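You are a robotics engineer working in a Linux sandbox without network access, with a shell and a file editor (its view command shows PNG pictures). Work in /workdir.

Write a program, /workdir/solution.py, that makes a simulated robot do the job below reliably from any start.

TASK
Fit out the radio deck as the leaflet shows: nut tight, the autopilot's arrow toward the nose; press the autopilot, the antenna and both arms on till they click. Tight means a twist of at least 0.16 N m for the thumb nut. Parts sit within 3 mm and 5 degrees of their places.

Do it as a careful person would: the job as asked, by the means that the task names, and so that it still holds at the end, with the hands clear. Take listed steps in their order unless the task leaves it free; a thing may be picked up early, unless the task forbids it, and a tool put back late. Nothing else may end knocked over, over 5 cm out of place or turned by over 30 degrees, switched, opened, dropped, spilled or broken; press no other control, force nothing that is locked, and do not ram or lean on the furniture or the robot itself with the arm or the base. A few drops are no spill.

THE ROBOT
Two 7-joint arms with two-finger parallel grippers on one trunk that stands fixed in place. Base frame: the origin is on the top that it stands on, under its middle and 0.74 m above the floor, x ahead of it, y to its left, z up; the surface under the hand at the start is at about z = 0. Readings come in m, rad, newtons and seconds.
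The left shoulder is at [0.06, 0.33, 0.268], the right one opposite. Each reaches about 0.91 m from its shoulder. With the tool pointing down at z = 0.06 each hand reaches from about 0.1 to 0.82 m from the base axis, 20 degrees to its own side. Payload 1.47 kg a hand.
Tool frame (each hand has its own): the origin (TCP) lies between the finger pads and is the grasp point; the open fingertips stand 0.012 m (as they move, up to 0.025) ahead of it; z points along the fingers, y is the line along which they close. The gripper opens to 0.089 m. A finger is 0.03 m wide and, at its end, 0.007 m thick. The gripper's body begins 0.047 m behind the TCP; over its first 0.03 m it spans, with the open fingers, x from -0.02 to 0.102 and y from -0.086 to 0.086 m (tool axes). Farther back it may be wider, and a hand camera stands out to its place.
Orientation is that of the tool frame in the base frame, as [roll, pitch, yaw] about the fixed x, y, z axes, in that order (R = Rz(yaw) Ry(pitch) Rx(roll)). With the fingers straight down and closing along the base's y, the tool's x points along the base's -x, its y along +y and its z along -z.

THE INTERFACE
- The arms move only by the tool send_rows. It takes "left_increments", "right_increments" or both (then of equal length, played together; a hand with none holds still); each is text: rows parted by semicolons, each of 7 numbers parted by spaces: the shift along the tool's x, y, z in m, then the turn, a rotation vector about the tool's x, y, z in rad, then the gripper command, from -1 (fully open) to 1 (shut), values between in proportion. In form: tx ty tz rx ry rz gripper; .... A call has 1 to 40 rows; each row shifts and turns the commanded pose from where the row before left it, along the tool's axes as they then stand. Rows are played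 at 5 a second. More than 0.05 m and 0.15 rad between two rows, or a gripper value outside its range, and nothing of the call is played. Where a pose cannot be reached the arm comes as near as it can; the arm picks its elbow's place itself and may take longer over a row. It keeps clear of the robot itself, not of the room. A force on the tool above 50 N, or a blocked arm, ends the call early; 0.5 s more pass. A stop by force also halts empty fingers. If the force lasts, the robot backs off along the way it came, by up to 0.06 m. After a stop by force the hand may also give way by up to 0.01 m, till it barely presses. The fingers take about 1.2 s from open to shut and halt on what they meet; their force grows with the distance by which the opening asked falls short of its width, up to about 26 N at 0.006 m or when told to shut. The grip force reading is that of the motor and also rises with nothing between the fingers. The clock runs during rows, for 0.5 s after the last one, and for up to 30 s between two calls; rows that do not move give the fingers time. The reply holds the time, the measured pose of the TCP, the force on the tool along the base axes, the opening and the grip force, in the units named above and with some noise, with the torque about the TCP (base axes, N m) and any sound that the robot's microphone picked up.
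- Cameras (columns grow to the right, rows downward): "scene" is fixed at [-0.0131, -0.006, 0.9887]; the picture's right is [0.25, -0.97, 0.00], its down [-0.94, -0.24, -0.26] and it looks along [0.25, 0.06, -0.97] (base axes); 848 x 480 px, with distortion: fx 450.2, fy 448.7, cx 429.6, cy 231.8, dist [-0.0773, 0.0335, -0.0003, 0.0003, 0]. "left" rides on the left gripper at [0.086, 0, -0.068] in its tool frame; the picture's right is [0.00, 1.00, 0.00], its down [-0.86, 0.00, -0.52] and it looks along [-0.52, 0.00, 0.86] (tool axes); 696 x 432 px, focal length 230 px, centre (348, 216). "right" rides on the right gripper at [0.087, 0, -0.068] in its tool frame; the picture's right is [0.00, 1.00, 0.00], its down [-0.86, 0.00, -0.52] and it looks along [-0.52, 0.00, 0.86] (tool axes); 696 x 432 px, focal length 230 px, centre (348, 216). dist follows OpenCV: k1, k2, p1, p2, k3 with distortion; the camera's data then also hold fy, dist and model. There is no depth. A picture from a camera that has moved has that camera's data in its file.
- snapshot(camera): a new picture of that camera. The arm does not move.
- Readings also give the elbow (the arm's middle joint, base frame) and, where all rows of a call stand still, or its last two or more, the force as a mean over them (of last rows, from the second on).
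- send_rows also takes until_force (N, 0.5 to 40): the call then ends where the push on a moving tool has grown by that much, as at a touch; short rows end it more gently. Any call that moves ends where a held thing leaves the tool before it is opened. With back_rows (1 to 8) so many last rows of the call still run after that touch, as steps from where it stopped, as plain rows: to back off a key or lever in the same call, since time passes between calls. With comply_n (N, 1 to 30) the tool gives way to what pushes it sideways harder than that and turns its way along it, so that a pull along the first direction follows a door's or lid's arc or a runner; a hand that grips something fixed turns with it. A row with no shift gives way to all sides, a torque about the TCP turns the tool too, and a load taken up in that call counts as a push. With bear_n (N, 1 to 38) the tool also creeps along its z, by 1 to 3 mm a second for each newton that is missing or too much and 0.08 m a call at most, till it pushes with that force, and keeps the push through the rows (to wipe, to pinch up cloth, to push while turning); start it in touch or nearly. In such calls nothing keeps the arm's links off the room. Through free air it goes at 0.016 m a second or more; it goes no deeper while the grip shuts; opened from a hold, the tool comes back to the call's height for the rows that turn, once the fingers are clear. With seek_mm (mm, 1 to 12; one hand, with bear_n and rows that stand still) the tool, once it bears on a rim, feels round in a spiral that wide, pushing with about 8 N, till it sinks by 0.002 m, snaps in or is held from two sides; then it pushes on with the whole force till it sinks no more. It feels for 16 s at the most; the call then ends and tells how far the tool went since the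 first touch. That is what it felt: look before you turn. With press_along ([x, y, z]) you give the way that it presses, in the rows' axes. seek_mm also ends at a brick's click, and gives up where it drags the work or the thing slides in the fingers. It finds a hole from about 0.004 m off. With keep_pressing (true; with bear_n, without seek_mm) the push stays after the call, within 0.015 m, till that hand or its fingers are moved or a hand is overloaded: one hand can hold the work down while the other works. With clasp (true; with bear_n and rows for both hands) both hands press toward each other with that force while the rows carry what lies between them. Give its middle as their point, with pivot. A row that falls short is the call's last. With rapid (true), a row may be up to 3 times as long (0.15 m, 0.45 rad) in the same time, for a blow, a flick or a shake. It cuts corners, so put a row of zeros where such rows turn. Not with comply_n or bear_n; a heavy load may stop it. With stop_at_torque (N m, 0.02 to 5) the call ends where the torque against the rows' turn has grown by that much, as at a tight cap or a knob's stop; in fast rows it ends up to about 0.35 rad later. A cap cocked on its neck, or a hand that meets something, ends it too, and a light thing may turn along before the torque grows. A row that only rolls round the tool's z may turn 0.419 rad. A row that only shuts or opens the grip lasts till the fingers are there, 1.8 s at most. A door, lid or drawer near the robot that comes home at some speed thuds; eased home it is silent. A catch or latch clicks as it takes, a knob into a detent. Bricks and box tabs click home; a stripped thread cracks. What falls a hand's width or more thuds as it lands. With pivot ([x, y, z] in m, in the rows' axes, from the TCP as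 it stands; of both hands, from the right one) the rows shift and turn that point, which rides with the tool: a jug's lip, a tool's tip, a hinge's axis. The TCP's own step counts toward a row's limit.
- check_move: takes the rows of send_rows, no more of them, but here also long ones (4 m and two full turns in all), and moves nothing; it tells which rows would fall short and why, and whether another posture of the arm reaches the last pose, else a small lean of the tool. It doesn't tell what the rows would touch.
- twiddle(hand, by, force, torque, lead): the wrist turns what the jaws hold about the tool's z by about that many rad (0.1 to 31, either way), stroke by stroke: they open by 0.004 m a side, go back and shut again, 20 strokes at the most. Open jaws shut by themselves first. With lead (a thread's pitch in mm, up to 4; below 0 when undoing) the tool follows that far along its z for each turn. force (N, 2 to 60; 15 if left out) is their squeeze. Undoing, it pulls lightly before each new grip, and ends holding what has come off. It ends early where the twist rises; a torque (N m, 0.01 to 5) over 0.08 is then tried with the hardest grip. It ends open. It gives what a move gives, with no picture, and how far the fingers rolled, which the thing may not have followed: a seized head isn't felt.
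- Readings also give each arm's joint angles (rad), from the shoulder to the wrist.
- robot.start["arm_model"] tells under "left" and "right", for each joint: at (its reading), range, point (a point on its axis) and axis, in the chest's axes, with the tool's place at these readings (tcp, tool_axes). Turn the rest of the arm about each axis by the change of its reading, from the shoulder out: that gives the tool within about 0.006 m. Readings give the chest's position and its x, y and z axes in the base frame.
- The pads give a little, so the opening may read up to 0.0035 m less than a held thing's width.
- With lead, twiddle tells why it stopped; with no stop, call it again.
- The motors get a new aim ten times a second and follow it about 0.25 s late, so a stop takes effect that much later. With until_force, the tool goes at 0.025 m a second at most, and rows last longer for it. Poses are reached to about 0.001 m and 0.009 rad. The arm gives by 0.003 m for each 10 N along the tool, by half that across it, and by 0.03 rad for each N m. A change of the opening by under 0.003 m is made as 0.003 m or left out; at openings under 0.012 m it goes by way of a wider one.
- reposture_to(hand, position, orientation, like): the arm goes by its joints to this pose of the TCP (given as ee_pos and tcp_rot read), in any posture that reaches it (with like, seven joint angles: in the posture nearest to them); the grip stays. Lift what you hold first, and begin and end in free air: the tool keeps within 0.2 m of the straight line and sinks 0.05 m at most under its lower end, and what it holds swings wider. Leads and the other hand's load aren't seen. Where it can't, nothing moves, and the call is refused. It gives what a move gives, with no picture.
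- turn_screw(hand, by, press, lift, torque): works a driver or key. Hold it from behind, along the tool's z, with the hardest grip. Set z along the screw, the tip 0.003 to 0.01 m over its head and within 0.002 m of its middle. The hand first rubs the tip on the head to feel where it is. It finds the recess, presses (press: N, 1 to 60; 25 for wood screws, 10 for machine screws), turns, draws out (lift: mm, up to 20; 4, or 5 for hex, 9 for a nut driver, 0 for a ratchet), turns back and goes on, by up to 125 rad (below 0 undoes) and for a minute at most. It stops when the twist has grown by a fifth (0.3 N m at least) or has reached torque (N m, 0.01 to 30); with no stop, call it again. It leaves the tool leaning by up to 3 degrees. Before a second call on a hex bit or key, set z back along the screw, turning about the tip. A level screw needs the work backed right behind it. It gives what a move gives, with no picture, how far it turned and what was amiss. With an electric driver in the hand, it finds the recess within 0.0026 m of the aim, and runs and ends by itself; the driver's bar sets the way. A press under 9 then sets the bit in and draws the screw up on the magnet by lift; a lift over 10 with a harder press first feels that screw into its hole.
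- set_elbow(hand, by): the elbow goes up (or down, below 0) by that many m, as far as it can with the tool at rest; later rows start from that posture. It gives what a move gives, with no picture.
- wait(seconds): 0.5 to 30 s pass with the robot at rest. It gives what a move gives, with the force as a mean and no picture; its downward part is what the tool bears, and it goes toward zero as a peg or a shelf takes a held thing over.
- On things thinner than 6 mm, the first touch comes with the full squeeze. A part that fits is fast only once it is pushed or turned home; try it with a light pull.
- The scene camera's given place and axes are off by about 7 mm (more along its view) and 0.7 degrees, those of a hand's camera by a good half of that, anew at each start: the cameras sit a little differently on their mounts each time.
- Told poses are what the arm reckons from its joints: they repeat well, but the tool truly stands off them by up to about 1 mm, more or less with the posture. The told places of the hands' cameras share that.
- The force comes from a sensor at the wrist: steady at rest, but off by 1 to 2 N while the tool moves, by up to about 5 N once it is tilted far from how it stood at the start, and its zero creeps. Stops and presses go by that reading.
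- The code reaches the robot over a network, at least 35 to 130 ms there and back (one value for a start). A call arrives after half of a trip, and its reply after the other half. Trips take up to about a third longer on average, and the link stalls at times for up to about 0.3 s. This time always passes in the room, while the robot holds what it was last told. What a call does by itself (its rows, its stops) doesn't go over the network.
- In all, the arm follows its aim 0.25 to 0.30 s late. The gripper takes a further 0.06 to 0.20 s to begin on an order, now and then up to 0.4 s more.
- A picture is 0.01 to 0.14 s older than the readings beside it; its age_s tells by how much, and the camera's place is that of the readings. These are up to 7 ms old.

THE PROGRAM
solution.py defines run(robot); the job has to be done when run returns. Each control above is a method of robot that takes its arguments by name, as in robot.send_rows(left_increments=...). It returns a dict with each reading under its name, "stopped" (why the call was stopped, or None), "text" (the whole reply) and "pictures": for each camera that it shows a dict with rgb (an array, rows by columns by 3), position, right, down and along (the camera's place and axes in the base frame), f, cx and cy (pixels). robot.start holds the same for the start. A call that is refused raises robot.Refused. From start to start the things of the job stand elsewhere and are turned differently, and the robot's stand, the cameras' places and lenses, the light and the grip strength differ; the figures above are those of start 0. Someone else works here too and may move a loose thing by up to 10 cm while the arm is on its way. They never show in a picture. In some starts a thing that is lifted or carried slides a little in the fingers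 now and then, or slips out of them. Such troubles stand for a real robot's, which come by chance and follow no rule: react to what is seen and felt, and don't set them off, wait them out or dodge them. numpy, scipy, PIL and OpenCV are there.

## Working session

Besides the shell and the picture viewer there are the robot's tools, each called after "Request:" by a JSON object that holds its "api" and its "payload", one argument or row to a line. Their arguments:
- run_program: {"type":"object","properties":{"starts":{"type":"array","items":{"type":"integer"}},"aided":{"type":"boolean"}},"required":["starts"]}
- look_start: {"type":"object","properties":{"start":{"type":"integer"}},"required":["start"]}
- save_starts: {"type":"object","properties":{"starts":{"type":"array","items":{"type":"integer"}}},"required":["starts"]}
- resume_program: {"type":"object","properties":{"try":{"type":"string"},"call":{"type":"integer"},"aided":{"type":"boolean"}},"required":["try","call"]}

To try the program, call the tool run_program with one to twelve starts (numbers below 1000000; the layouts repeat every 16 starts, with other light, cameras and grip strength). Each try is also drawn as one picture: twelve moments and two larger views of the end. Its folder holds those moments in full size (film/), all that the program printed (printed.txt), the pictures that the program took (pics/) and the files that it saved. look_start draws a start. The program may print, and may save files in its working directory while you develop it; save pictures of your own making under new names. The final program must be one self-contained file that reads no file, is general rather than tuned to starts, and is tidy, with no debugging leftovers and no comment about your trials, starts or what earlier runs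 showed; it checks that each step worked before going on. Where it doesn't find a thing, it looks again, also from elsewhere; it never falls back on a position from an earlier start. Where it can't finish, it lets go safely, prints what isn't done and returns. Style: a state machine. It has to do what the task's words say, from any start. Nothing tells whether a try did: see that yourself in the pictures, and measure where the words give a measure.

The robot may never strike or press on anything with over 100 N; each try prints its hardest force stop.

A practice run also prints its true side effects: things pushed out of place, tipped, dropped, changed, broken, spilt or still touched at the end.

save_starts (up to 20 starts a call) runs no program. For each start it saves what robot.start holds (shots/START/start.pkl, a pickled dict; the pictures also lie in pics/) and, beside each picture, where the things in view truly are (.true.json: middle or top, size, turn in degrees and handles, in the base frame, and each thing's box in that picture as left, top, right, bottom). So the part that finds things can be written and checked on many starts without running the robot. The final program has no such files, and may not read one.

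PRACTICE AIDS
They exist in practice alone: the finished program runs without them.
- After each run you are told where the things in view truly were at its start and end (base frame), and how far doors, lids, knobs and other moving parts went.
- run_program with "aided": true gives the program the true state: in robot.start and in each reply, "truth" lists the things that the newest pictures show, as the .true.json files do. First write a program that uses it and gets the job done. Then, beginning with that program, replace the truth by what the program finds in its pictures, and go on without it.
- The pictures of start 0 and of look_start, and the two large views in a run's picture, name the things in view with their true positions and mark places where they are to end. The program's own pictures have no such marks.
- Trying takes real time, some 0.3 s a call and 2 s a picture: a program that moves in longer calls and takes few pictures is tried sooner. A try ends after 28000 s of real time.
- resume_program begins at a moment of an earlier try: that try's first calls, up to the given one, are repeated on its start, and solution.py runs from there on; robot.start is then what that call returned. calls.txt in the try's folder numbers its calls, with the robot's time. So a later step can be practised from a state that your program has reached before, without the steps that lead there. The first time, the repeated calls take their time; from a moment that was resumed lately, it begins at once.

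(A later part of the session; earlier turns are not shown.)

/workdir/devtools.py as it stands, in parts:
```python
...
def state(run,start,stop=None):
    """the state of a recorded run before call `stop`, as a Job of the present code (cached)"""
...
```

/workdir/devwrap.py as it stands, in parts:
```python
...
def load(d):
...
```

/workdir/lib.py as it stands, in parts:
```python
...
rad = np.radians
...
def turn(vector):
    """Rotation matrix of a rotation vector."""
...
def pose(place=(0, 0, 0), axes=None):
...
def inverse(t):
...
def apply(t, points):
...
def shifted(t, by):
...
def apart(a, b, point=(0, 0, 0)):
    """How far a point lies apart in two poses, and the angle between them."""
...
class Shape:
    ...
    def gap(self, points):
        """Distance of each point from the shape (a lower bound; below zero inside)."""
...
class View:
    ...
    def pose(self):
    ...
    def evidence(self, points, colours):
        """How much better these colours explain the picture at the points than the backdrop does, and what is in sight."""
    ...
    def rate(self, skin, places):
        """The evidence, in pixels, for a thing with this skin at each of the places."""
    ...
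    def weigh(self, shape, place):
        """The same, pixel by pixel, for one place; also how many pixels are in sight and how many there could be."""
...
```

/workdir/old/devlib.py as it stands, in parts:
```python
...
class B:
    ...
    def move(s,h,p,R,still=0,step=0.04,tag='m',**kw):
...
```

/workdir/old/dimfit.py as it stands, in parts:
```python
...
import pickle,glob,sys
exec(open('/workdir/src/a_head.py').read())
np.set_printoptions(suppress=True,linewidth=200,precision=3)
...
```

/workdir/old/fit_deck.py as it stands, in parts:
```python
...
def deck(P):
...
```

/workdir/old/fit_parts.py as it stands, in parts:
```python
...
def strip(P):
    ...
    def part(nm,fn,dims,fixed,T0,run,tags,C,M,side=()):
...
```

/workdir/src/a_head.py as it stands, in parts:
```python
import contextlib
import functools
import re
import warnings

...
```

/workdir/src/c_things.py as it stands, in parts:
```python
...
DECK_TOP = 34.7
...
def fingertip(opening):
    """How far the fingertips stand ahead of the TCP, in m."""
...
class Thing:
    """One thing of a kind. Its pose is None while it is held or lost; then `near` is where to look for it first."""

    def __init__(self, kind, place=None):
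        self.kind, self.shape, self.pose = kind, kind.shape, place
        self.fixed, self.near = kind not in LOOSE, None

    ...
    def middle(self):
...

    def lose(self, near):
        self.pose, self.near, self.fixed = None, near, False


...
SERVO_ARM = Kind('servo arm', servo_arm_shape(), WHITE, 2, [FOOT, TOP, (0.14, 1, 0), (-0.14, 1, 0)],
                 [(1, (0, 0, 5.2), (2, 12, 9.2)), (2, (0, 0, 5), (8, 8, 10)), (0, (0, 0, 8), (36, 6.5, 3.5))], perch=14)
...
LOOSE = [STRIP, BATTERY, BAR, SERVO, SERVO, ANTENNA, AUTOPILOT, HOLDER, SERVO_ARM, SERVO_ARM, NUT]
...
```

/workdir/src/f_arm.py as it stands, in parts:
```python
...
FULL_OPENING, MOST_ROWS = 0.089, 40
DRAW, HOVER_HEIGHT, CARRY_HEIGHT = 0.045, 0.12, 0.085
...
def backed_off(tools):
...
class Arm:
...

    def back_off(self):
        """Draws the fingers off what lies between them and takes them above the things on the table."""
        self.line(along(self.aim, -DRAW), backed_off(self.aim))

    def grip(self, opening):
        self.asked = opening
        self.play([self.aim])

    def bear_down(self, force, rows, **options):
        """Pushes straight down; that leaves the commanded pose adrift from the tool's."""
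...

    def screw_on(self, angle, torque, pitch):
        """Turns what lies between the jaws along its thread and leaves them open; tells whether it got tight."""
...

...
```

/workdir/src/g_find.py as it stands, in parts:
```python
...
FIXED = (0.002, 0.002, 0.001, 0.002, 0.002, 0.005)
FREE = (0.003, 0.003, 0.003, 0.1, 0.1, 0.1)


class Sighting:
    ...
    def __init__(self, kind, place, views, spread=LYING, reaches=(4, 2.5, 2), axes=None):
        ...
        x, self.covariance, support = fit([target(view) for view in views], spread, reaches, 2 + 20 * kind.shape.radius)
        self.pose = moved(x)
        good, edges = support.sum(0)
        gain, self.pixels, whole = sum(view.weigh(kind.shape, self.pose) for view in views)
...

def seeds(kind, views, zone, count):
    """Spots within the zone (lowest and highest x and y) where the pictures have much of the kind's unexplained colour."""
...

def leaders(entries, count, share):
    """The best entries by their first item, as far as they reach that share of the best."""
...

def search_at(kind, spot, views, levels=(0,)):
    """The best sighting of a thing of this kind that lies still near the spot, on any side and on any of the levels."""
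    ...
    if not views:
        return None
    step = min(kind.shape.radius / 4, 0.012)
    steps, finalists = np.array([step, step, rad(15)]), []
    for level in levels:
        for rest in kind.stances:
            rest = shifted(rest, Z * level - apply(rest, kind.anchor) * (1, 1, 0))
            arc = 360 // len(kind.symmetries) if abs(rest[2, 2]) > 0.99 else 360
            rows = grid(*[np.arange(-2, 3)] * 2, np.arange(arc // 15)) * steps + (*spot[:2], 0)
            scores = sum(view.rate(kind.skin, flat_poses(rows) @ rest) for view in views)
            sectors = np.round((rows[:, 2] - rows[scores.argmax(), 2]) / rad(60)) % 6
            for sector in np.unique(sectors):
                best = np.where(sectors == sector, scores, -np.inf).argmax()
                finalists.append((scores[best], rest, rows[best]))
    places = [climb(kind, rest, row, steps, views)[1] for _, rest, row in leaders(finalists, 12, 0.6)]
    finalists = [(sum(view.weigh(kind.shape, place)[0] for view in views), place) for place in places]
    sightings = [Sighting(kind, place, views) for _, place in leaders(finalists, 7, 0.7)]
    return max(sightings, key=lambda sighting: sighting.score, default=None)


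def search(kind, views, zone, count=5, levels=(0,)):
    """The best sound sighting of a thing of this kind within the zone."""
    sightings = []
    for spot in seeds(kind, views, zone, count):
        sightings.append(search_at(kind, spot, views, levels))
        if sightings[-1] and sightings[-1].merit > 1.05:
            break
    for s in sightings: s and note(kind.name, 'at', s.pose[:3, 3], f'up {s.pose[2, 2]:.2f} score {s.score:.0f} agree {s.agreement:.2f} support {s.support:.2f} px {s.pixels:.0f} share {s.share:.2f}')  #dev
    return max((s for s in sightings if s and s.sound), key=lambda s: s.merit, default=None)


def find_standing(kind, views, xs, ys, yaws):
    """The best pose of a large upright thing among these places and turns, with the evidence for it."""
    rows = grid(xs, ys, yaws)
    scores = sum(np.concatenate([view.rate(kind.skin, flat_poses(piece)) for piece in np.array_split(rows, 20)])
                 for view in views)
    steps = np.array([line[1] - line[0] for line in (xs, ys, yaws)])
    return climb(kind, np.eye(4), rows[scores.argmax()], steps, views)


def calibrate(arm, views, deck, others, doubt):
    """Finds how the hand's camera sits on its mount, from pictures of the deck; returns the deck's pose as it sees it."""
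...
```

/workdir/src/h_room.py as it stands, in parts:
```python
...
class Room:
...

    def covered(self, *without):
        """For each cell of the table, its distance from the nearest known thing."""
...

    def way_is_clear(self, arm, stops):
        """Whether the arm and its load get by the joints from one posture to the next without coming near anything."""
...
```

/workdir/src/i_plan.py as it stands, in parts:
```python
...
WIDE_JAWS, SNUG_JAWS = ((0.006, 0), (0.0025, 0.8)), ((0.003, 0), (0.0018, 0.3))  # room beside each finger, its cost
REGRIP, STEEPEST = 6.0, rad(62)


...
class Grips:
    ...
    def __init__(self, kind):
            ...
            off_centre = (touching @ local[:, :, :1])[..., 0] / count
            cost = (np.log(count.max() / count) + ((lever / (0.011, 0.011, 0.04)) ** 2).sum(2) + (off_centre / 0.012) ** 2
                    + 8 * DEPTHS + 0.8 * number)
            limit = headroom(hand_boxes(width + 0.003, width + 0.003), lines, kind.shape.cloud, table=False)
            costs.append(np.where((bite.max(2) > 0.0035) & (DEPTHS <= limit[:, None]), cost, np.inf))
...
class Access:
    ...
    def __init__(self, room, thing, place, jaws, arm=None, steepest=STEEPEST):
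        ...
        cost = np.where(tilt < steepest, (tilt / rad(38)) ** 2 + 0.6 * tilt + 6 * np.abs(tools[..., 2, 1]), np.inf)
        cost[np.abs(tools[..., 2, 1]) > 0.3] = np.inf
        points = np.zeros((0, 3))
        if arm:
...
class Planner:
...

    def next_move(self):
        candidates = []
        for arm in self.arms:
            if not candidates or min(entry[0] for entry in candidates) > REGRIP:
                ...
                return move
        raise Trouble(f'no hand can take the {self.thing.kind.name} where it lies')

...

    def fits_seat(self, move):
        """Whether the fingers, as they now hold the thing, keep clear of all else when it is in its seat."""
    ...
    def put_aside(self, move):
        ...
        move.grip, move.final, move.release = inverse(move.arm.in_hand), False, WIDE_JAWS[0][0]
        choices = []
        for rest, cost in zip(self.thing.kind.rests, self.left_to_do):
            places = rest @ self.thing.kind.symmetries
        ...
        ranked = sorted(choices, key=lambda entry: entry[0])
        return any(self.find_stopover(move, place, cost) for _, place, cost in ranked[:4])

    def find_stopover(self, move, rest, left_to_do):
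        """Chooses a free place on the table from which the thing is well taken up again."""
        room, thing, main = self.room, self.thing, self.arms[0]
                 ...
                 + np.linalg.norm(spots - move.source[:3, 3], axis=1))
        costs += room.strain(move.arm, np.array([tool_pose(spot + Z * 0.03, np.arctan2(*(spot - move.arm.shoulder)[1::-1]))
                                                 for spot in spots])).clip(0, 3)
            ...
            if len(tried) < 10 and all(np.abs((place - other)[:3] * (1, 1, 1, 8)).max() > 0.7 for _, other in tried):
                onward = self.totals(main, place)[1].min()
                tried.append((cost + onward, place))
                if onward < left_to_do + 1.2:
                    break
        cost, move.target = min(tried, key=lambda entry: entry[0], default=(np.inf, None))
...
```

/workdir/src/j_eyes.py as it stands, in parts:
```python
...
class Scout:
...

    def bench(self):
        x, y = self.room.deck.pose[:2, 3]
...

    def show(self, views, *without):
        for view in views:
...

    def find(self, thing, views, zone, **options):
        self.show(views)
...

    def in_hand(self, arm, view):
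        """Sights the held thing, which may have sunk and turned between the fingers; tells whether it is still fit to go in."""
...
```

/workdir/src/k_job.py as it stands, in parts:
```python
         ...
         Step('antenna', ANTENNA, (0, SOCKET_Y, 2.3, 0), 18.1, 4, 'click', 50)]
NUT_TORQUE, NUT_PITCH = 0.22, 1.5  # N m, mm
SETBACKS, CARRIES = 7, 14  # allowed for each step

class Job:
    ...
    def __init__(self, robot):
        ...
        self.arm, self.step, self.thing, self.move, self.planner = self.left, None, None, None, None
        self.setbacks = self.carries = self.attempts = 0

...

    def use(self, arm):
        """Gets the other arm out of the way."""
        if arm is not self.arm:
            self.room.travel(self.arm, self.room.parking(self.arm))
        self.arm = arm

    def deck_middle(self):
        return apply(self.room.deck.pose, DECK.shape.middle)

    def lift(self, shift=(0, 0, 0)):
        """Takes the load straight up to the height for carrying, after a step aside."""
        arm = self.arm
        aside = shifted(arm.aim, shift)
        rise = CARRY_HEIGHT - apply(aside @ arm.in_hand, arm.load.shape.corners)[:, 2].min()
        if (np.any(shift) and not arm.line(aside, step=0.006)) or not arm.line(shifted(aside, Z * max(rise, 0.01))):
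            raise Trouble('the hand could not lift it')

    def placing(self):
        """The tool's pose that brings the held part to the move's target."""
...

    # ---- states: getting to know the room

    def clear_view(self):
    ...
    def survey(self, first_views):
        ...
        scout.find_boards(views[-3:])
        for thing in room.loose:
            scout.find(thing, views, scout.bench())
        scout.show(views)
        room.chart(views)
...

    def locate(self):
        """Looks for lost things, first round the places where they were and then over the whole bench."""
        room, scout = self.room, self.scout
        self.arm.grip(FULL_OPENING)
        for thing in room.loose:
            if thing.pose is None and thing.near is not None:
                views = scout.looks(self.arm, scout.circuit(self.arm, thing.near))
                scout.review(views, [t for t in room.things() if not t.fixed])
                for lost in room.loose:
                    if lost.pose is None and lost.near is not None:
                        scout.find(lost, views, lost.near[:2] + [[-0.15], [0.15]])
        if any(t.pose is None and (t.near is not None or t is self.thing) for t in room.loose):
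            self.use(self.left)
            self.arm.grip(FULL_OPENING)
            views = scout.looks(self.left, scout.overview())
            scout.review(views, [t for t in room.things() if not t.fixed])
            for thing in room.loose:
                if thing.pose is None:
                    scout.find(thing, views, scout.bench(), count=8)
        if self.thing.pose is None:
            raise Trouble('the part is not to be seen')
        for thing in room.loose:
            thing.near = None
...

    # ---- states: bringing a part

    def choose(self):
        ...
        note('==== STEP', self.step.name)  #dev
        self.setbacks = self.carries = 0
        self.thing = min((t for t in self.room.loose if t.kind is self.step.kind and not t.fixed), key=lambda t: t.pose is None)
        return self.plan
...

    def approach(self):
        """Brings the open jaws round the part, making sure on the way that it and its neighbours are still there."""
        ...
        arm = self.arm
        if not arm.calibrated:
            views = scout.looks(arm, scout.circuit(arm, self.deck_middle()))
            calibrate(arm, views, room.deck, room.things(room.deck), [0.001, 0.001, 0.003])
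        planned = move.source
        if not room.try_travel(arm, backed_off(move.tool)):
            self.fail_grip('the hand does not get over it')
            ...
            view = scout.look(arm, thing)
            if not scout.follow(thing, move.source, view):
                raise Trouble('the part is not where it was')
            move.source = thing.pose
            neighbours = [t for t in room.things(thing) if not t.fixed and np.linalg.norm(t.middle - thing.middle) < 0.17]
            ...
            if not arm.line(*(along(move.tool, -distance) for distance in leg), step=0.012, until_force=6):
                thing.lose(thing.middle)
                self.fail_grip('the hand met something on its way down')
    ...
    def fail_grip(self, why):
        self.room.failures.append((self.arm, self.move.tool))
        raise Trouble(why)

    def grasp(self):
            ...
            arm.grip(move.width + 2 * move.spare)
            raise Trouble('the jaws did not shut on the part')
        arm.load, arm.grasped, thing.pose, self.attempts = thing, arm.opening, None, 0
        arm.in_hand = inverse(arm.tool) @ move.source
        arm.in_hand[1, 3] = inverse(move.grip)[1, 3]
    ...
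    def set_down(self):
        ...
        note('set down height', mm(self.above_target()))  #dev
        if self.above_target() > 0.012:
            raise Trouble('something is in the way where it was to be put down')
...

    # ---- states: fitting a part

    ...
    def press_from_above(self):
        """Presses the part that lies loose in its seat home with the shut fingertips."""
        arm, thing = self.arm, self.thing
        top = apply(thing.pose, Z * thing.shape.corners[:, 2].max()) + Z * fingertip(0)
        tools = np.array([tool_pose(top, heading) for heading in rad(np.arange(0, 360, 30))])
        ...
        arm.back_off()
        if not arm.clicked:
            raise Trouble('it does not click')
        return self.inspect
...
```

```bash
cd /workdir; python3 - <<'E'
import re
def sub(p,a,b,n=1):
    s=open(p).read(); assert s.count(a)>=1,(p,a[:60]); open(p,'w').write(s.replace(a,b) if n==0 else s.replace(a,b,n))
def between(p,a,b,new):
    s=open(p).read(); i=s.index(a); j=s.index(b,i+1) if b else len(s); open(p,'w').write(s[:i]+new+s[j:])

# things
sub('src/c_things.py','''    """One thing of a kind. Its pose is None while it is held or lost; then `near` is where to look for it first."""
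''','''    """One thing of a kind. Its pose is None while it is held or lost; then `near` is where to look for it first.

    It is sure once it has been seen well from close by.
    """
''')
sub('src/c_things.py',"self.fixed, self.near = kind not in LOOSE, None","self.fixed, self.near, self.sure = kind not in LOOSE, None, False")
sub('src/c_things.py','''    def lose(self, near):
        self.pose, self.near, self.fixed = None, near, False
''','''    def lose(self, near=None):
        self.near = self.middle if near is None else near
        self.pose, self.fixed, self.sure = None, False, False
''')

# arm
between('src/f_arm.py','    def back_off(self):','    def grip(','''    def back_off(self):
        """Draws the fingers off what lies between them and takes them above the things on the table."""
        if not self.line(along(self.aim, -DRAW), backed_off(self.aim)):
            self.line(shifted(self.aim, Z * max(HOVER_HEIGHT - self.aim[2, 3], 0.01)))

''')
between('src/f_arm.py','    def bear_down(','    def screw_on(','''    def bear_down(self, force, rows, shift=(0, 0, 0), **options):
        """Pushes straight down for so many rows, and so along a shift; that leaves the commanded pose adrift from the tool's."""
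        self.adrift = True
        poses = [shifted(self.aim, share * np.array(shift)) for share in np.linspace(0, 1, rows)]
        self.play(poses, bear_n=force, press_along=(-self.aim[2, :3]).tolist(), **options)

''')

# finding
sub('src/g_find.py',"        self.pose = moved(x)\n","        self.pose, self.doubt = moved(x), np.sqrt(self.covariance[:2, :2].trace())\n")
between('src/g_find.py','def seeds(','def leaders(','''def seeds(kind, views, zone, heights, count):
    """Spots within the zone (lowest and highest x and y) where the pictures have much of the kind's unexplained colour."""
    lines = [*(np.arange(low, high, SEED_STEP) for low, high in np.transpose(zone)), heights]
    points, total, weight = grid(*lines), 0, 1e-6
    for view in views:
        seen = apply(inverse(view.pose), points)
        gain, in_sight = view.evidence(seen, kind.colour)
        nearness = in_sight / (seen ** 2).sum(1)
        total, weight = total + np.maximum(gain, 0) * nearness, weight + nearness
    blur = np.clip(kind.shape.radius / 3, 0.004, 0.012) / SEED_STEP * np.array([1, 1, 0.35])
    amount = ndimage.gaussian_filter((total / weight).reshape([len(line) for line in lines]), blur)
    peaks = np.flatnonzero((amount == ndimage.maximum_filter(amount, (4 * blur).astype(int) + 1)) & (amount > 0.04))
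    return points[peaks[np.argsort(-amount.ravel()[peaks])[:count]]]


''')
between('src/g_find.py','def search_at(','def find_standing(','''def sight_resting(kind, spot, views):
    """Sightings of a thing of this kind that rests on the table near the spot, on any of its sides."""
    step = min(kind.shape.radius / 4, 0.012)
    steps, finalists = np.array([step, step, rad(15)]), []
    for rest in kind.stances:
        rest = shifted(rest, -apply(rest, kind.anchor) * (1, 1, 0))
        arc = 360 // len(kind.symmetries) if abs(rest[2, 2]) > 0.99 else 360
        rows = grid(*[np.arange(-2, 3)] * 2, np.arange(arc // 15)) * steps + (*spot[:2], 0)
        scores = sum(view.rate(kind.skin, flat_poses(rows) @ rest) for view in views)
        sectors = np.round((rows[:, 2] - rows[scores.argmax(), 2]) / rad(60)) % 6
        for sector in np.unique(sectors):
            best = np.where(sectors == sector, scores, -np.inf).argmax()
            finalists.append((scores[best], rest, rows[best]))
    places = [climb(kind, rest, row, steps, views)[1] for _, rest, row in leaders(finalists, 12, 0.6)]
    finalists = [(sum(view.weigh(kind.shape, place)[0] for view in views), place) for place in places]
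    return [Sighting(kind, place, views) for _, place in leaders(finalists, 7, 0.7)]


def sight_aloft(kind, spot, views):
    """Sightings of a thing of this kind that lies on or against others at the spot, turned any way."""
    chance = np.random.default_rng(0)

    def placed(axes, anchors):
        places = np.tile(np.eye(4), (len(axes), 1, 1))
        places[:, :3, :3], places[:, :3, 3] = axes, anchors - axes @ kind.anchor
        return places

    places = placed(Rotation.from_quat(chance.normal(size=(1500, 4))).as_matrix(), spot)
    for count, spread in ((40, 1), (40, 0.7), (30, 0.5), (24, 0.35), (16, 0.25), (12, 0.15)):
        scores, kept = sum(view.rate(kind.skin, places) for view in views), []
        while len(kept) < count and np.isfinite(scores.max()):
            kept.append(places[scores.argmax()])
            traces = np.einsum('nij,sij->ns', places[:, :3, :3], (kept[-1] @ kind.symmetries)[:, :3, :3])
            scores[traces.max(1) > 1 + 2 * np.cos(rad(20))] = -np.inf
        places = np.repeat(kept, 25, 0)
        nudges = chance.normal(size=(len(places), 6)) * spread * (np.arange(len(places)) % 25 > 0)[:, None]
        places = placed(Rotation.from_rotvec(0.2 * nudges[:, 3:]).as_matrix() @ places[:, :3, :3],
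                        places[:, :3] @ (*kind.anchor, 1) + 0.2 * kind.shape.radius * nudges[:, :3])
    return [Sighting(kind, place, views, FREE, (4, 3, 2, 2)) for place in kept]


def search(kind, views, zone, aloft=False):
    """The best sound sighting of a thing of this kind within the zone."""
    resting = np.clip(apply(kind.stances[0], kind.anchor)[2], 0.01, 0.022)
    sight, heights = (sight_aloft, np.arange(0.005, 0.085, 0.006)) if aloft else (sight_resting, [resting])
    sightings = []
    for spot in seeds(kind, views, zone, heights, 3 if aloft else 6):
        chosen = best_views(views, spot, kind.shape.radius)
        if chosen and all(s.merit < 1.05 for s in sightings):
            sightings += sorted(sight(kind, spot, chosen), key=lambda s: s.score)[-1:]
    for s in sightings: note(kind.name, 'aloft' * aloft, 'at', s.pose[:3, 3], f'up {s.pose[2, 2]:.2f} score {s.score:.0f} agree {s.agreement:.2f} support {s.support:.2f} px {s.pixels:.0f} share {s.share:.2f}')  #dev
    return max((s for s in sightings if s.sound), key=lambda s: s.merit, default=None)


''')
sub('src/g_find.py',"FREE = (0.003, 0.003, 0.003, 0.1, 0.1, 0.1)\n","FREE = (0.003, 0.003, 0.003, 0.1, 0.1, 0.1)\nSEED_STEP = 0.002\n")

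# scout
between('src/j_eyes.py','    def bench(self):','    def show(','''    def bench(self, margin=0.0):
        """The lowest and highest x and y of the deck's share of the table."""
        x, y = self.room.deck.pose[:2, 3]
        return np.array([(0.03 - margin / 2, y - 0.29 - margin), (x + 0.22 + margin / 2, y + 0.42 + margin)])

''')
between('src/j_eyes.py','    def find(self, thing','    def in_hand(','''    def find(self, thing, views, zone, thorough=False):
        """Looks for the thing on the table, and if thorough also on top of others; tells whether it is there."""
        self.show(views)
        sighting = search(thing.kind, views, zone)
        if thorough and not (sighting and sighting.support > 0.9):
            aloft = search(thing.kind, views, zone, aloft=True)
            if aloft and not (sighting and aloft.merit < sighting.merit + 0.06):
                sighting = aloft
        if sighting:
            thing.pose, thing.near = sighting.pose, None
        return bool(sighting)

    def review(self, views, things):
        """Lets the pictures correct the things' poses; those that are gone are lost. Tells whether all is as it was."""
        same = True
        for thing in things:
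            self.show(views, thing)
            sighting = Sighting(thing.kind, thing.pose, views)
            shift = apart(thing.pose, sighting.pose)[0] - 2 * sighting.doubt
            if sighting.pixels > 100 and sighting.agreement < 0.05 and sighting.support < 0.55:
                note('gone', thing.kind.name, thing.middle, tell(sighting))  #dev
                thing.lose()
                same = False
            elif sighting.sound and sighting.share > 0.6 and shift > 0.002:
                note('moved', thing.kind.name, diff(thing.pose, sighting.pose), tell(sighting))  #dev
                thing.pose, same = sighting.pose, False
        return same

    def search_round(self, arm, spot):
        """Looks round a spot from three sides for all that is lost."""
        views = self.looks(arm, self.circuit(arm, spot))
        self.review(views, [thing for thing in self.room.things() if not thing.fixed])
        for thing in self.room.lost():
            thing.sure = self.find(thing, views, spot[:2] + [[-0.16], [0.16]], thorough=True)

    def search_bench(self, arm):
        """Looks over the whole table from high up for all that is lost."""
        views = self.looks(arm, self.overview())
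        self.review(views, [thing for thing in self.room.things() if not thing.fixed])
        for thing in self.room.lost():
            self.find(thing, views, self.bench(0.1), thorough=True)

    def follow(self, thing, place, view):
        """Sights a thing anew from close by; tells whether it is known where it lies."""
        sighting = Sighting(thing.kind, place, [view])
        note('hover', diff(place, sighting.pose), tell(sighting))  #dev
        if sighting.support > 0.78 and sighting.doubt < 0.0013:
            thing.pose, thing.sure = sighting.pose, True
        elif thing.sure and sighting.support > 0.55 and apart(place, sighting.pose, thing.shape.middle)[0] < 0.005:
            thing.pose = place
        else:
            thing.lose()
        return thing.sure

''')
sub('src/j_eyes.py',"thing.lose(thing.middle)","thing.lose()",0)

# room
sub('src/h_room.py','''    def covered(self, *without):''','''    def lost(self):
        return [thing for thing in self.loose if thing.near is not None]

    def covered(self, *without):''')
sub('src/h_room.py','''    def way_is_clear(''','''    def strain_at(self, arm, spots):
        """The same for the fingers straight down on spots of the table, but never endless."""
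        headings = np.arctan2(*(spots - arm.shoulder)[:, 1::-1].T)
        return self.strain(arm, np.array([tool_pose(spot + Z * 0.03, h) for spot, h in zip(spots, headings)])).clip(0, 3)

    def way_is_clear(''')

# planner
p='src/i_plan.py'
sub(p,'''            cost = (np.log(count.max() / count) + ((lever / (0.011, 0.011, 0.04)) ** 2).sum(2) + (off_centre / 0.012) ** 2
                    + 8 * DEPTHS + 0.8 * number)
''','''            sight = middle - lines[:, :3] @ (*HAND_CAMERA, 1)
            end_on = sight[:, 2:] ** 2 / (sight ** 2).sum(1, keepdims=True)
            cost = (np.log(count.max() / count) + ((lever / (0.011, 0.011, 0.04)) ** 2).sum(2) + (off_centre / 0.012) ** 2
                    + 2 * end_on ** 4 + 8 * DEPTHS + 0.8 * number)
''')
sub(p,"REGRIP, STEEPEST = 6.0, rad(62)\n","REGRIP, STEEPEST, HAND_CAMERA = 6.0, rad(62), (0.086, 0, -0.068)\n")
sub(p,'''        cost[np.abs(tools[..., 2, 1]) > 0.3] = np.inf
''','''        cost[np.abs(tools[..., 2, 1]) > (0.7 if place is thing.pose else 0.3)] = np.inf
''')
sub(p,'''    def next_move(self):
''','''    def next_move(self):
        """The best carry from where the thing lies, if there is one."""
''')
between(p,"        raise Trouble(f'no hand can take","    def fits_seat(",'''        return None

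    def passage(self, shifts):
        """How near the thing comes to anything that it does not touch now, when it is shifted by each of the shifts."""
        shape, place = self.thing.shape, self.thing.pose
        reach = shape.radius + np.linalg.norm(shifts, axis=1).max()
        local = apply(inverse(place), self.room.obstacles(self.thing.middle, reach, self.thing))
        others = local[(np.linalg.norm(local - shape.middle, axis=1) < reach) & (shape.gap(local) > 0.001)]
        gaps = []
        for moved in others - (shifts @ place[:3, :3])[:, None]:
            gaps.append(shape.gap(moved[((moved - shape.middle) ** 2).sum(1) < (shape.radius + 0.004) ** 2]).min(initial=1))
        return np.array(gaps)

    @functools.cached_property
    def ways_out(self):
        """Paths on which the thing gets out from under and between others: straight up, or after a step aside."""
        rise, paths = np.arange(0.005, 0.05, 0.005)[:, None] * Z, []
        if self.thing.middle[2] > DECK_TOP / 1000 or self.passage(rise).min() > 0.0005:
            paths.append(np.vstack([np.zeros(3), rise]))
        for length, heading in grid((0.008, 0.016, 0.026, 0.038, 0.052), rad(np.arange(0, 360, 22.5))):
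            aside = np.linspace(0, (length * np.cos(heading), length * np.sin(heading), 0.002), int(length / 0.004) + 1)
            if len(paths) < 6 and self.passage(aside).min() > 0.0005 and self.passage(aside[-1] + rise).min() > 0.003:
                paths.append(np.vstack([aside, aside[-1] + rise]))
        return paths

    def hand_gets_by(self, arm, width, tool, shifts):
        tools = np.array([shifted(tool, shift) for shift in shifts])
        points = self.room.obstacles(self.thing.middle, self.thing.shape.radius + 0.09, self.thing)
        return headroom(hand_boxes(width, width), tools, points).min() > -0.001 and self.room.strain(arm, tools).max() < np.inf

    def find_way_out(self, move):
        for path in self.ways_out:
            move.way_out = path[-1] - Z * 0.045
            if self.hand_gets_by(move.arm, move.width, move.tool, [*path, move.way_out + Z * CARRY_HEIGHT]):
                return True
        return False

    def touches(self, arm):
        """Poses in which the shut fingertips touch the thing's top and nothing else, the best first."""
        cloud = apply(self.thing.pose, self.thing.shape.cloud)
        top = cloud[cloud[:, 2] > cloud[:, 2].max() - 0.001].mean(0)
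        corners = grid((0, -0.012, 0.012), (0, -0.005, 0.005), [fingertip(0)])
        leans = [(0, 0), *grid(rad([15, 30, 45]), rad(np.arange(0, 360, 45)))]
        tools, costs = [], []
        for (lean, toward), heading in itertools.product(leans, rad(np.arange(0, 360, 30))):
            tool = pose(top, turn(lean * turn(Z * toward)[0])) @ tool_pose((0, 0, 0), heading)
            offsets = corners @ tool[:3, :3].T
            for k in np.flatnonzero(offsets[:, 2] < offsets[:, 2].min() + 0.0005):
                tools.append(shifted(tool, -offsets[k]))
                costs.append(3 * lean + 60 * np.linalg.norm(corners[k, :2]))
        tools, points = np.array(tools), self.room.obstacles(top, 0.06, self.thing)
        costs += self.room.strain(arm, tools) + self.room.strain(arm, backed_off(tools))
        costs[headroom(hand_boxes(0, 0), tools, points) < 0.002] = np.inf
        return tools[np.argsort(costs)[:np.isfinite(costs).sum()]]

    def next_drag(self):
        """An arm, its pose on top of the thing and a shift that gets the thing into the open."""
        room, thing, shifts = self.room, self.thing, []
        for heading in rad(np.arange(0, 360, 15)):
            path = np.arange(0.004, 0.1, 0.004)[:, None] * turn(Z * heading)[0]
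            shifts += list(path[np.minimum.accumulate(self.passage(path)) > 0][4::3])
        ends, points = thing.middle + np.reshape(shifts, (-1, 3)), room.obstacles(thing.middle, 0.2, thing)
        points = points[points[:, 2] > apply(thing.pose, thing.shape.corners)[:, 2].min() + 0.002]
        clearance = np.array([np.linalg.norm((points - end)[:, :2], axis=1).min(initial=1) for end in ends])
        costs = (60 * np.maximum(thing.shape.radius + 0.03 - clearance, 0) + room.strain_at(self.arms[0], ends)
                 + 5 * np.linalg.norm(ends - thing.middle, axis=1))
        for arm in self.arms:
            tools = self.touches(arm)
            tools = tools[np.unique(np.geomspace(1, len(tools), 16).astype(int)) - 1] if len(tools) else tools
            for k, tool in itertools.product(np.argsort(costs)[:20], tools):
                if self.hand_gets_by(arm, 0, tool, np.linspace(0, shifts[k], 12)):
                    return arm, tool, shifts[k]
        raise Trouble('no hand gets at it where it lies')

''')
between(p,"        return any(self.find_stopover(move, place, cost) for _, place","    def find_stopover(",'''        if any(self.find_stopover(move, place, cost) for _, place, cost in ranked[:4]):
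            return True
        hanging = tool_pose((0, 0, 0), 0) @ move.arm.in_hand
        height = max(-apply(hanging, self.thing.shape.corners)[:, 2].min(), fingertip(move.width) + 0.001)
        return self.find_stopover(move, shifted(hanging, Z * height), None)

''')
sub(p,'''        """Chooses a free place on the table from which the thing is well taken up again."""''','''        """Chooses a free place on the table from which the thing is well taken up again, if it is known how it will lie."""''')
between(p,"        costs += room.strain(move.arm, np.array([tool_pose(spot","        choices = []\n        for _ in range(min(8","        costs += room.strain_at(move.arm, spots)\n")
sub(p,'''                onward = self.totals(main, place)[1].min()
                tried.append((cost + onward, place))
                if onward < left_to_do + 1.2:
''','''                onward = 0 if left_to_do is None else self.totals(main, place)[1].min()
                tried.append((cost + onward, place))
                if onward < (left_to_do or 0) + 1.2:
''')
sub('src/a_head.py',"import functools\n","import functools\nimport itertools\n")

# job
p='src/k_job.py'
sub(p,"thing.lose(thing.middle)","thing.lose()",0)
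sub(p,"SETBACKS, CARRIES = 7, 14","SETBACKS, CARRIES = 10, 20")
sub(p,"self.setbacks = self.carries = self.attempts = 0","self.setbacks = self.carries = self.attempts = self.misses = 0")
between(p,'    def lift(self','    def placing(','''    def lift(self, shift=(0, 0, 0)):
        """Takes the load straight up to the height for carrying, after a step aside."""
        arm = self.arm
        aside = shifted(arm.aim, shift)
        rise = max(CARRY_HEIGHT - apply(aside @ arm.in_hand, arm.load.shape.corners)[:, 2].min(), 0.02)
        if not (arm.line(aside, shifted(aside, Z * 0.015), until_force=12) and arm.line(shifted(aside, Z * rise))):
            raise Trouble('the hand could not lift it')

''')
sub(p,'''        for thing in room.loose:
            scout.find(thing, views, scout.bench())
''','''        strip = room.loose[0]
        for thing in room.loose:
            on_pegs = thing.kind is SERVO_ARM and strip.pose is not None
            if not (on_pegs and scout.find(thing, views, strip.middle[:2] + [[-0.08], [0.08]])):
                scout.find(thing, views, scout.bench())
''')
between(p,'    def locate(self):','    # ---- states: bringing','''    def locate(self):
        """Looks for lost things round the places where they were, then over the whole table, then round other places."""
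        room, scout = self.room, self.scout
        self.arm.grip(FULL_OPENING)
        for thing in room.loose:
            if thing.near is not None:
                scout.search_round(self.arm, thing.near)
        if room.lost():
            self.use(self.left)
            self.arm.grip(FULL_OPENING)
            scout.search_bench(self.arm)
        for x, y in LOOKOUTS:
            if self.thing.pose is None:
                scout.search_round(self.arm, apply(room.deck.pose, (x, y, 0)))
        if self.thing.pose is None:
            self.setbacks += SETBACKS // 2
            raise Trouble('the part is not to be seen')
        for thing in room.loose:
            thing.near = None
        return self.plan

''')
sub(p,"NUT_TORQUE, NUT_PITCH =","LOOKOUTS = [(0, 0.09), (-0.15, 0.2), (-0.15, -0.1), (0.1, -0.15), (0.1, 0.3), (-0.1, 0.5), (-0.1, -0.35)]  # m from the deck\nNUT_TORQUE, NUT_PITCH =")
between(p,'        self.setbacks = self.carries = 0\n','    def approach(','''        self.setbacks = self.carries = self.misses = 0
        self.thing = min((t for t in self.room.loose if t.kind is self.step.kind and not t.fixed), key=lambda t: t.pose is None)
        if self.thing.pose is None:
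            self.thing.lose(self.deck_middle())
        return self.plan

    def plan(self):
        if self.room.lost():
            return self.locate
        self.carries += 1
        if self.carries > CARRIES:
            return self.give_up
        self.planner = Planner(self.room, self.arms, self.thing, self.step)
        self.move = self.planner.next_move() if self.misses < 3 else None
        m = self.move; m and note('move', m.arm.name, round(m.cost, 1), 'final' if m.final else m.target[:3, 3], 'tip', mm(apply(m.grip, (0, 0, fingertip(m.width)))), 'z', m.grip[:3, 2], m.width, m.spare, m.release, m.way_out)  #dev
        if self.move:
            return self.approach
        if self.thing.sure:
            return self.drag
        self.thing.lose()
        return self.locate

    def drag(self):
        """Draws a part that the jaws do not get round into the open, with the shut fingertips on top of it."""
        self.misses = 0
        arm, tool, shift = self.planner.next_drag()
        note('drag', arm.name, tool[:3, 3], 'z', tool[:3, 2], 'x', tool[:3, 0], 'by', shift)  #dev
        self.use(arm)
        self.touch(tool)
        arm.bear_down(4, 4 + int(np.linalg.norm(shift) / 0.004), shift)
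        self.thing.lose(self.thing.middle + shift)
        arm.back_off()
        return self.locate

''')
sub(p,'''        if not arm.calibrated:
            views = scout.looks(arm, scout.circuit(arm, self.deck_middle()))
            calibrate(arm, views, room.deck, room.things(room.deck), [0.001, 0.001, 0.003])
        planned = move.source
''','''        planned = move.source
''')
between(p,'    def use(self, arm):','    def deck_middle(','''    def use(self, arm):
        """Gets the other arm out of the way, and this one's camera ready."""
        room, scout = self.room, self.scout
        if arm is not self.arm:
            room.travel(self.arm, room.parking(self.arm))
        self.arm = arm
        if not arm.calibrated:
            views = scout.looks(arm, scout.circuit(arm, self.deck_middle()))
            calibrate(arm, views, room.deck, room.things(room.deck), [0.001, 0.001, 0.003])

''')
sub(p,'''            if not scout.follow(thing, move.source, view):
                raise Trouble('the part is not where it was')
''','''            if not scout.follow(thing, move.source, view):
                return self.withdraw
''')
sub(p,'''        self.room.failures.append((self.arm, self.move.tool))
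''','''        self.room.failures.append((self.arm, self.move.tool))
        self.misses += 1
''')
sub(p,'''            raise Trouble('the jaws did not shut on the part')
        arm.load, arm.grasped, thing.pose, self.attempts = thing, arm.opening, None, 0
''','''            self.fail_grip('the jaws did not shut on the part')
        arm.load, arm.grasped, thing.pose = thing, arm.opening, None
        self.attempts = self.misses = 0
''')
between(p,"        if self.above_target() > 0.012:","    # ---- states: fitting",'''        if self.above_target() > 0.025:
            raise Trouble('something is in the way where it was to be put down')
        self.release()
        self.thing.lose()
        return self.locate

''')
between(p,"        arm, thing = self.arm, self.thing\n        top = apply","        if not arm.clicked:\n            raise Trouble('it does not click')",'''        arm, tools = self.arm, self.planner.touches(self.arm)
        if not len(tools):
            raise Trouble('it did not click, and there is no room to press on it')
        self.touch(tools[0])
        self.press_home()
        arm.back_off()
''')
sub(p,'''    # ---- states: getting to know the room
''','''    def touch(self, tool):
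        """Sets the shut fingertips lightly on the part."""
        self.room.travel(self.arm, backed_off(tool))
        self.arm.grip(0)
        if self.arm.line(along(tool, -DRAW), along(tool, -0.008), until_force=5):
            self.arm.line(along(tool, 0.003), step=0.002, until_force=2)

    # ---- states: getting to know the room
''')
E
./py build.py; cat > dev/x_resume.py <<'E'
import sys; sys.path.insert(0,'/workdir')
def run(robot):
    import devtools,lib,json
    cfg=json.load(open('/workdir/dev/resume.json'))
    lib.note=note
    j=devtools.state(cfg['run'],cfg['start'],cfg['call']+1)
    for a in j.arms: a.robot=robot
    for t in j.room.loose: t.sure=t.pose is not None
    for st,t in zip(lib.STEPS,[None]*9):
        if st is j.step: break
        j.seated[st]=min((t for t in j.room.loose if t.fixed),key=lambda t:lib.apart(t.pose,j.room.deck.pose@st.seat)[0])
    exec(cfg.get('pre',''),vars(lib),dict(j=j,robot=robot))
    if cfg.get('state'):
        j.clear_view=getattr(j,cfg['state'])
        if cfg.get('one'): j.choose=lambda:None
        j.run()
E
cat > /tmp/a.py <<'E'
from devtools import *
j=state(19,15,139); lib.note=print
p=Planner(j.room,j.arms,j.thing,j.step)
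t=time.time(); print(p.next_move(),time.time()-t)
t=time.time(); print(p.next_drag(),time.time()-t)
E
./py /tmp/a.py
```

```text
None 0.15473556518554688
(<lib.Arm object at 0x7fca1956f230>, array([[ 1.    ,  0.    ,  0.    ,  0.2976],
       [ 0.    , -1.    ,  0.    ,  0.074 ],
       [ 0.    ,  0.    , -1.    ,  0.035 ],
       [ 0.    ,  0.    ,  0.    ,  1.    ]]), array([-0.0238,  0.0889,  0.    ])) 0.4252800941467285
```

```bash
cd /workdir; echo '{"run":19,"start":15,"call":138,"state":"plan","one":true}' > dev/resume.json; ./py build.py dev dev/x_resume.py
```

```text
(no output)
```

Request:
{"api": "resume_program", "payload": {
  "try": "019_start15",
  "call": 138
}}

```text
start 15: the program ran to its end; ended at 564 s after 105 calls; force stops 0; side effects: none; picture: runs/020_start15/film.png
truly, at the start (base frame, m): tail servo middle [0.112, 0.035, 0.022], turned 129.0 degrees; tail servo middle [0.186, 0.123, 0.022], turned 86.0 degrees; clamp bar middle [0.262, 0.266, 0.007], turned -108.0 degrees; battery pack middle [0.47, 0.215, 0.01], turned 167.0 degrees; servo arm middle [0.252, 0.116, 0.019], turned -87.0 degrees; servo arm middle [0.259, 0.009, 0.019], turned -87.0 degrees; thumb nut middle [0.347, -0.163, 0.01], turned 64.0 degrees; autopilot middle [0.309, 0.353, 0.009], turned -110.0 degrees; satellite antenna middle [0.465, 0.306, 0.021], turned 45.0 degrees; receiver box middle [0.387, 0.56, 0.009], turned 0.0 degrees; antenna holder middle [0.452, 0.385, 0.01], turned -90.0 degrees; blue mailer right lid wing middle [0.392, 0.67, 0.002], turned to 0.0 degrees (shut 90.0, open 0.0); blue mailer right back ear middle [0.304, 0.66, 0.002], turned to 0.0 degrees (shut 90.0, open 0.0); yellow lead plug middle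 [0.369, -0.222, 0.005], turned -90.0 degrees; radio deck leaflet middle [0.623, 0.232, 0.133], turned -92.0 degrees; yellow lead plug middle [0.369, -0.27, 0.005], turned -90.0 degrees
truly, at the end (base frame, m): tail servo middle [0.362, 0.118, 0.03], turned 0.0 degrees; tail servo middle [0.362, 0.062, 0.03], turned 0.0 degrees; clamp bar middle [0.353, 0.089, 0.044], turned -90.0 degrees; battery pack middle [0.47, 0.215, 0.01], turned 167.0 degrees; servo arm middle [0.372, 0.062, 0.052], turned 0.0 degrees; servo arm middle [0.372, 0.118, 0.052], turned -180.0 degrees; thumb nut middle [0.353, 0.09, 0.061], turned 36.0 degrees; autopilot middle [0.309, 0.353, 0.009], turned -110.0 degrees; satellite antenna middle [0.465, 0.306, 0.021], turned 45.0 degrees; peg strip middle [0.252, 0.063, 0.01], turned -84.0 degrees; radio deck leaflet middle [0.623, 0.232, 0.133], turned -92.0 degrees; yellow lead plug middle [0.369, -0.222, 0.005], turned -90.0 degrees; yellow signal lead middle [0.275, -0.246, 0.003]; antenna holder middle [0.452, 0.385, 0.01], turned -90.0 degrees; yellow lead plug middle [0.369, -0.27, 0.005], turned -90.0 degrees; blue lead plug middle [0.369, -0.386, 0.005], turned -90.0 degrees
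truly, parts that move: blue mailer right lid wing turns from 90 (shut) to 0 (open) degrees: 0 at the start, 0 to 0 on the way, 0 at the end; blue mailer right back ear turns from 90 (shut) to 0 (open) degrees: 0 at the start, 0 to 0 on the way, 0 at the end; blue mailer tuck flap turns from 90 (shut) to 0 (open) degrees: -0 at the start, -0 to -0 on the way, -0 at the end
rear servo arm: the jaws did not shut on the part
Not done: battery, autopilot, antenna
```

```bash
cd /workdir; W=200 ./lg 20 15 "drag" 200 | grep -v "sr l t=" | head -70; ls runs/020_start15
```

```text
drag left [0.2976 0.074  0.035 ] z [ 0.  0. -1.] x [1. 0. 0.] by [-0.0238  0.0889  0.    ]
  #1 rp l t=371.3 p=[0.2982, 0.0739, 0.1202] f=[-0.6, -0.4, -0.2] w=0.0888
  #3 sr l n=6 {'until_force': 5} t=376.9 p=[0.2976, 0.0741, 0.0431] f=[-0.6, 0.0, 0.0] w=0.0
  #4 sr l n=6 {'until_force': 2} t=378.9 p=[0.2976, 0.0737, 0.0348] f=[-0.3, -0.3, 0.3] w=0.0 stopped in row 6 (left hand): TOUCH
  #5 sr l n=27 {'bear_n': 4, 'press_along': [-0.0, -0.0, 1.0]} t=384.8 p=[0.2755, 0.161, 0.0247] f=[-0.3, -3.5, 5.0] w=0.0
  #6 rp l t=385.6 p=[0.2748, 0.1618, 0.0249] f=[-0.9, 0.1, 2.0] w=0.0
  #9 rp l t=393.3 p=[0.2741, 0.1621, 0.1603] f=[-0.6, 0.1, -0.2] w=0.0888
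  #11 rp l t=396.4 p=[0.2738, 0.1624, 0.16] f=[-0.4, 0.0, 0.2] w=0.0888
  #13 rp l t=399.5 p=[0.2742, 0.1626, 0.1598] f=[-0.4, -0.4, -0.2] w=0.0888
moved peg strip [-2.8 -0.5  0.5] [-0.   0.   0.5] sup 0.63 agr 0.58 px 21555 share 0.99 sd [0.1 0.2 0.3]
servo arm  at [0.2935 0.097  0.0004] up 1.00 score 551 agree 0.55 support 0.84 px 1291 share 1.00
servo arm aloft at [0.2911 0.0963 0.0024] up 0.95 score 684 agree 0.56 support 0.98 px 1255 share 1.00
drag left [0.2888 0.0991 0.0381] z [ 0.  0. -1.] x [ 0.5   -0.866  0.   ] by [-0.0238  0.0889  0.    ]
  #15 rp l t=404.7 p=[0.2889, 0.0989, 0.1204] f=[-0.2, 0.0, -0.3] w=0.0888
  #17 sr l n=6 {'until_force': 5} t=410.2 p=[0.2887, 0.099, 0.0464] f=[-0.2, 0.3, 0.3] w=0.0
  #18 sr l n=6 {'until_force': 2} t=412.0 p=[0.289, 0.099, 0.0354] f=[-0.6, -0.3, -0.1] w=0.0
  #19 sr l n=27 {'bear_n': 4, 'press_along': [-0.0, -0.0, 1.0]} t=417.9 p=[0.2663, 0.1865, 0.0247] f=[-0.8, -2.8, 4.5] w=0.0
  #20 rp l t=418.7 p=[0.2661, 0.187, 0.0246] f=[-0.9, 0.4, 1.1] w=0.0
  #23 rp l t=425.1 p=[0.2688, 0.186, 0.16] f=[-0.4, -0.3, 0.1] w=0.0888
  #25 rp l t=428.2 p=[0.2692, 0.1858, 0.1602] f=[-0.4, -0.3, 0.1] w=0.0888
  #27 rp l t=431.3 p=[0.2696, 0.1858, 0.1595] f=[-0.6, -0.2, -0.2] w=0.0888
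servo arm  at [0.2857 0.1346 0.0004] up 1.00 score 559 agree 0.57 support 0.86 px 1231 share 1.00
servo arm aloft at [0.2861 0.135  0.0018] up 1.00 score 686 agree 0.59 support 0.96 px 1244 share 1.00
move left 9.3 [ 0.34 -0.05  0.  ] tip [ 0. -0.  5.] z [ 0. -0. -1.] 0.036 0.006 0.006 [0. 0. 0.]
  #29 rp l t=435.1 p=[0.2831, 0.1318, 0.1208] f=[-0.3, 0.0, -0.1] w=0.0888
hover [ 0.2 -0.3 -0. ] [-0.   0.  -0.9] sup 0.68 agr 0.55 px 529 share 1.00 sd [0.3 0.3 0.4]
  #32 sr l n=7 {'until_force': 6} t=440.3 p=[0.2834, 0.1334, 0.0492] f=[-0.2, -0.1, 0.1] w=0.0484
hover [ 0.3 -0.1  0. ] [-0.   0.  -1.4] sup 0.95 agr 0.39 px 1129 share 1.00 sd [0.3 0.2 0.4]
  #34 sr l n=3 {'until_force': 6} t=442.1 p=[0.2848, 0.1337, 0.0304] f=[-0.2, -0.1, -0.2] w=0.0484
  #36 sr l n=3 {'until_force': 12} t=444.8 p=[0.2851, 0.1336, 0.0454] f=[-0.2, -0.4, -0.3] w=0.0361
  #38 rp l t=448.4 p=[0.3399, -0.0498, 0.1139] f=[-0.4, -0.4, 0.1] w=0.0361
  loose [-0.4 -0.5  0.3] [-0.1 -1.9  0.5] sup 0.98 agr 0.32 px 1456 share 1.00 sd [1.1 0.3 1. ] sd turn 1.4 
in hand [-0.  -0.5 -0. ] [-0.  -0.   0.1] sup 0.98
  #40 sr l n=5 {'until_force': 6} t=452.2 p=[0.3396, -0.05, 0.0429] f=[-0.1, -0.2, 0.5] w=0.0361
  #41 sr l n=11 {'until_force': 2.5} t=454.4 p=[0.3396, -0.0503, 0.0308] f=[-0.6, -0.4, 0.6] w=0.0361 stopped in row 8 (left hand): TOUCH
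set down height 2.1
  #45 rp l t=461.6 p=[0.3404, -0.0506, 0.1607] f=[-0.2, 0.0, -0.3] w=0.0888
  #47 rp l t=464.7 p=[0.3405, -0.05, 0.1599] f=[-0.6, -0.3, 0.3] w=0.0888
  #49 rp l t=467.7 p=[0.34, -0.0496, 0.1598] f=[-0.2, -0.3, -0.1] w=0.0888
servo arm  at [ 0.3393 -0.0501  0.0002] up 1.00 score 469 agree 0.58 support 0.82 px 1070 share 1.00
servo arm  at [ 0.3688 -0.2284  0.006 ] up -0.00 score 100 agree 0.35 support 0.56 px 698 share 1.00
servo arm  at [ 0.4599 -0.1616  0.006 ] up -0.00 score 106 agree 0.31 support 0.59 px 749 share 1.00
servo arm aloft at [ 0.3375 -0.0477  0.0033] up 0.91 score 574 agree 0.57 support 0.93 px 1115 share 1.00
move left 5.2 final tip [-3.   0.   6.2] z [ 0.  0. -1.] 0.012 0.0025 0.003 [0. 0. 0.]
  #51 rp l t=471.2 p=[0.3582, -0.071, 0.12] f=[-0.2, 0.0, 0.1] w=0.0888
hover [-0.1 -0.4 -0. ] [ 0.  -0.  -0.8] sup 0.93 agr 0.61 px 451 share 1.00 sd [0.5 0.4 0.4]
moved peg strip [-3.3  0.5 -0. ] [ 0.  -0.1  1.8] sup 1.00 agr 0.54 px 4296 share 1.00 sd [0.4 0.4 0.4]
move left 5.2 final tip [-3.   0.   6.2] z [ 0.  0. -1.] 0.012 0.0025 0.003 [0. 0. 0.]
  #54 rp l t=474.4 p=[0.3578, -0.072, 0.1201] f=[-0.1, -0.1, 0.2] w=0.0168
hover [ 0.2  0.2 -0. ] [ 0.  -0.  -0.1] sup 0.95 agr 0.61 px 454 share 1.00 sd [0.5 0.4 0.4]
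  #57 sr l n=7 {'until_force': 6} t=479.0 p=[0.3509, -0.0621, 0.0479] f=[-0.5, 0.0, 0.7] w=0.0168
hover [-0.1 -0.5 -0. ] [ 0.  -0.   1.4] sup 0.73 agr 0.57 px 833 share 1.00 sd [0.5 0.3 0.4]
  #59 sr l n=3 {'until_force': 6} t=480.8 p=[0.3473, -0.0558, 0.0319] f=[-0.4, -0.3, 0.2] w=0.0168
TROUBLE the jaws did not shut on the part
  #64 rp l t=492.4 p=[0.3379, -0.0492, 0.1589] f=[-0.3, -0.2, 0.0] w=0.0888
  #66 rp l t=495.5 p=[0.3388, -0.0493, 0.1602] f=[-0.3, 0.0, 0.2] w=0.0888
  #68 rp l t=498.6 p=[0.3382, -0.0493, 0.1593] f=[-0.5, -0.1, 0.3] w=0.0888
servo arm  at [ 0.3345 -0.044   0.0003] up 1.00 score 474 agree 0.58 support 0.83 px 1072 share 1.00
servo arm aloft at [ 0.3368 -0.0457  0.0186] up -0.93 score 572 agree 0.57 support 0.93 px 1119 share 1.00
drag left [ 0.333  -0.044   0.0448] z [ 0.  0. -1.] x [ 0.5   -0.866  0.   ] by [ 0.01   -0.0173  0.    ]
  #70 rp l t=503.3 p=[0.3331, -0.0439, 0.1197] f=[-0.8, 0.3, 0.3] w=0.0888
  #72 sr l n=6 {'until_force': 5} t=509.3 p=[0.3337, -0.044, 0.0532] f=[-0.5, -0.2, 0.1] w=0.0
  #73 sr l n=6 {'until_force': 2} t=511.1 p=[0.3331, -0.0439, 0.0423] f=[-0.4, 0.5, 0.0] w=0.0
  #74 sr l n=9 {'bear_n': 4, 'press_along': [-0.0, -0.0, 1.0]} t=513.5 p=[0.3432, -0.0612, 0.0348] f=[-0.9, 1.1, 3.0] w=0.0
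  #75 rp l t=514.2 p=[0.3432, -0.0611, 0.0349] f=[0.0, 0.4, 0.9] w=0.0
  #78 rp l t=521.7 p=[0.3456, -0.0618, 0.1596] f=[-0.3, 0.2, -0.2] w=0.0888
  #80 rp l t=524.7 p=[0.345, -0.062, 0.159] f=[-0.7, -0.2, 0.3] w=0.0888
  #82 rp l t=527.8 p=[0.3449, -0.062, 0.1595] f=[-0.6, 0.2, -0.4] w=0.0888
servo arm  at [ 0.3683 -0.2314  0.006 ] up 0.00 score 115 agree 0.25 support 0.67 px 846 share 1.00
servo arm  at [ 0.3391 -0.0518  0.0002] up 1.00 score 493 agree 0.59 support 0.85 px 1066 share 1.00
calls.txt
film
film.png
log.txt
pics
printed.txt
rec.pkl
solution.py
```

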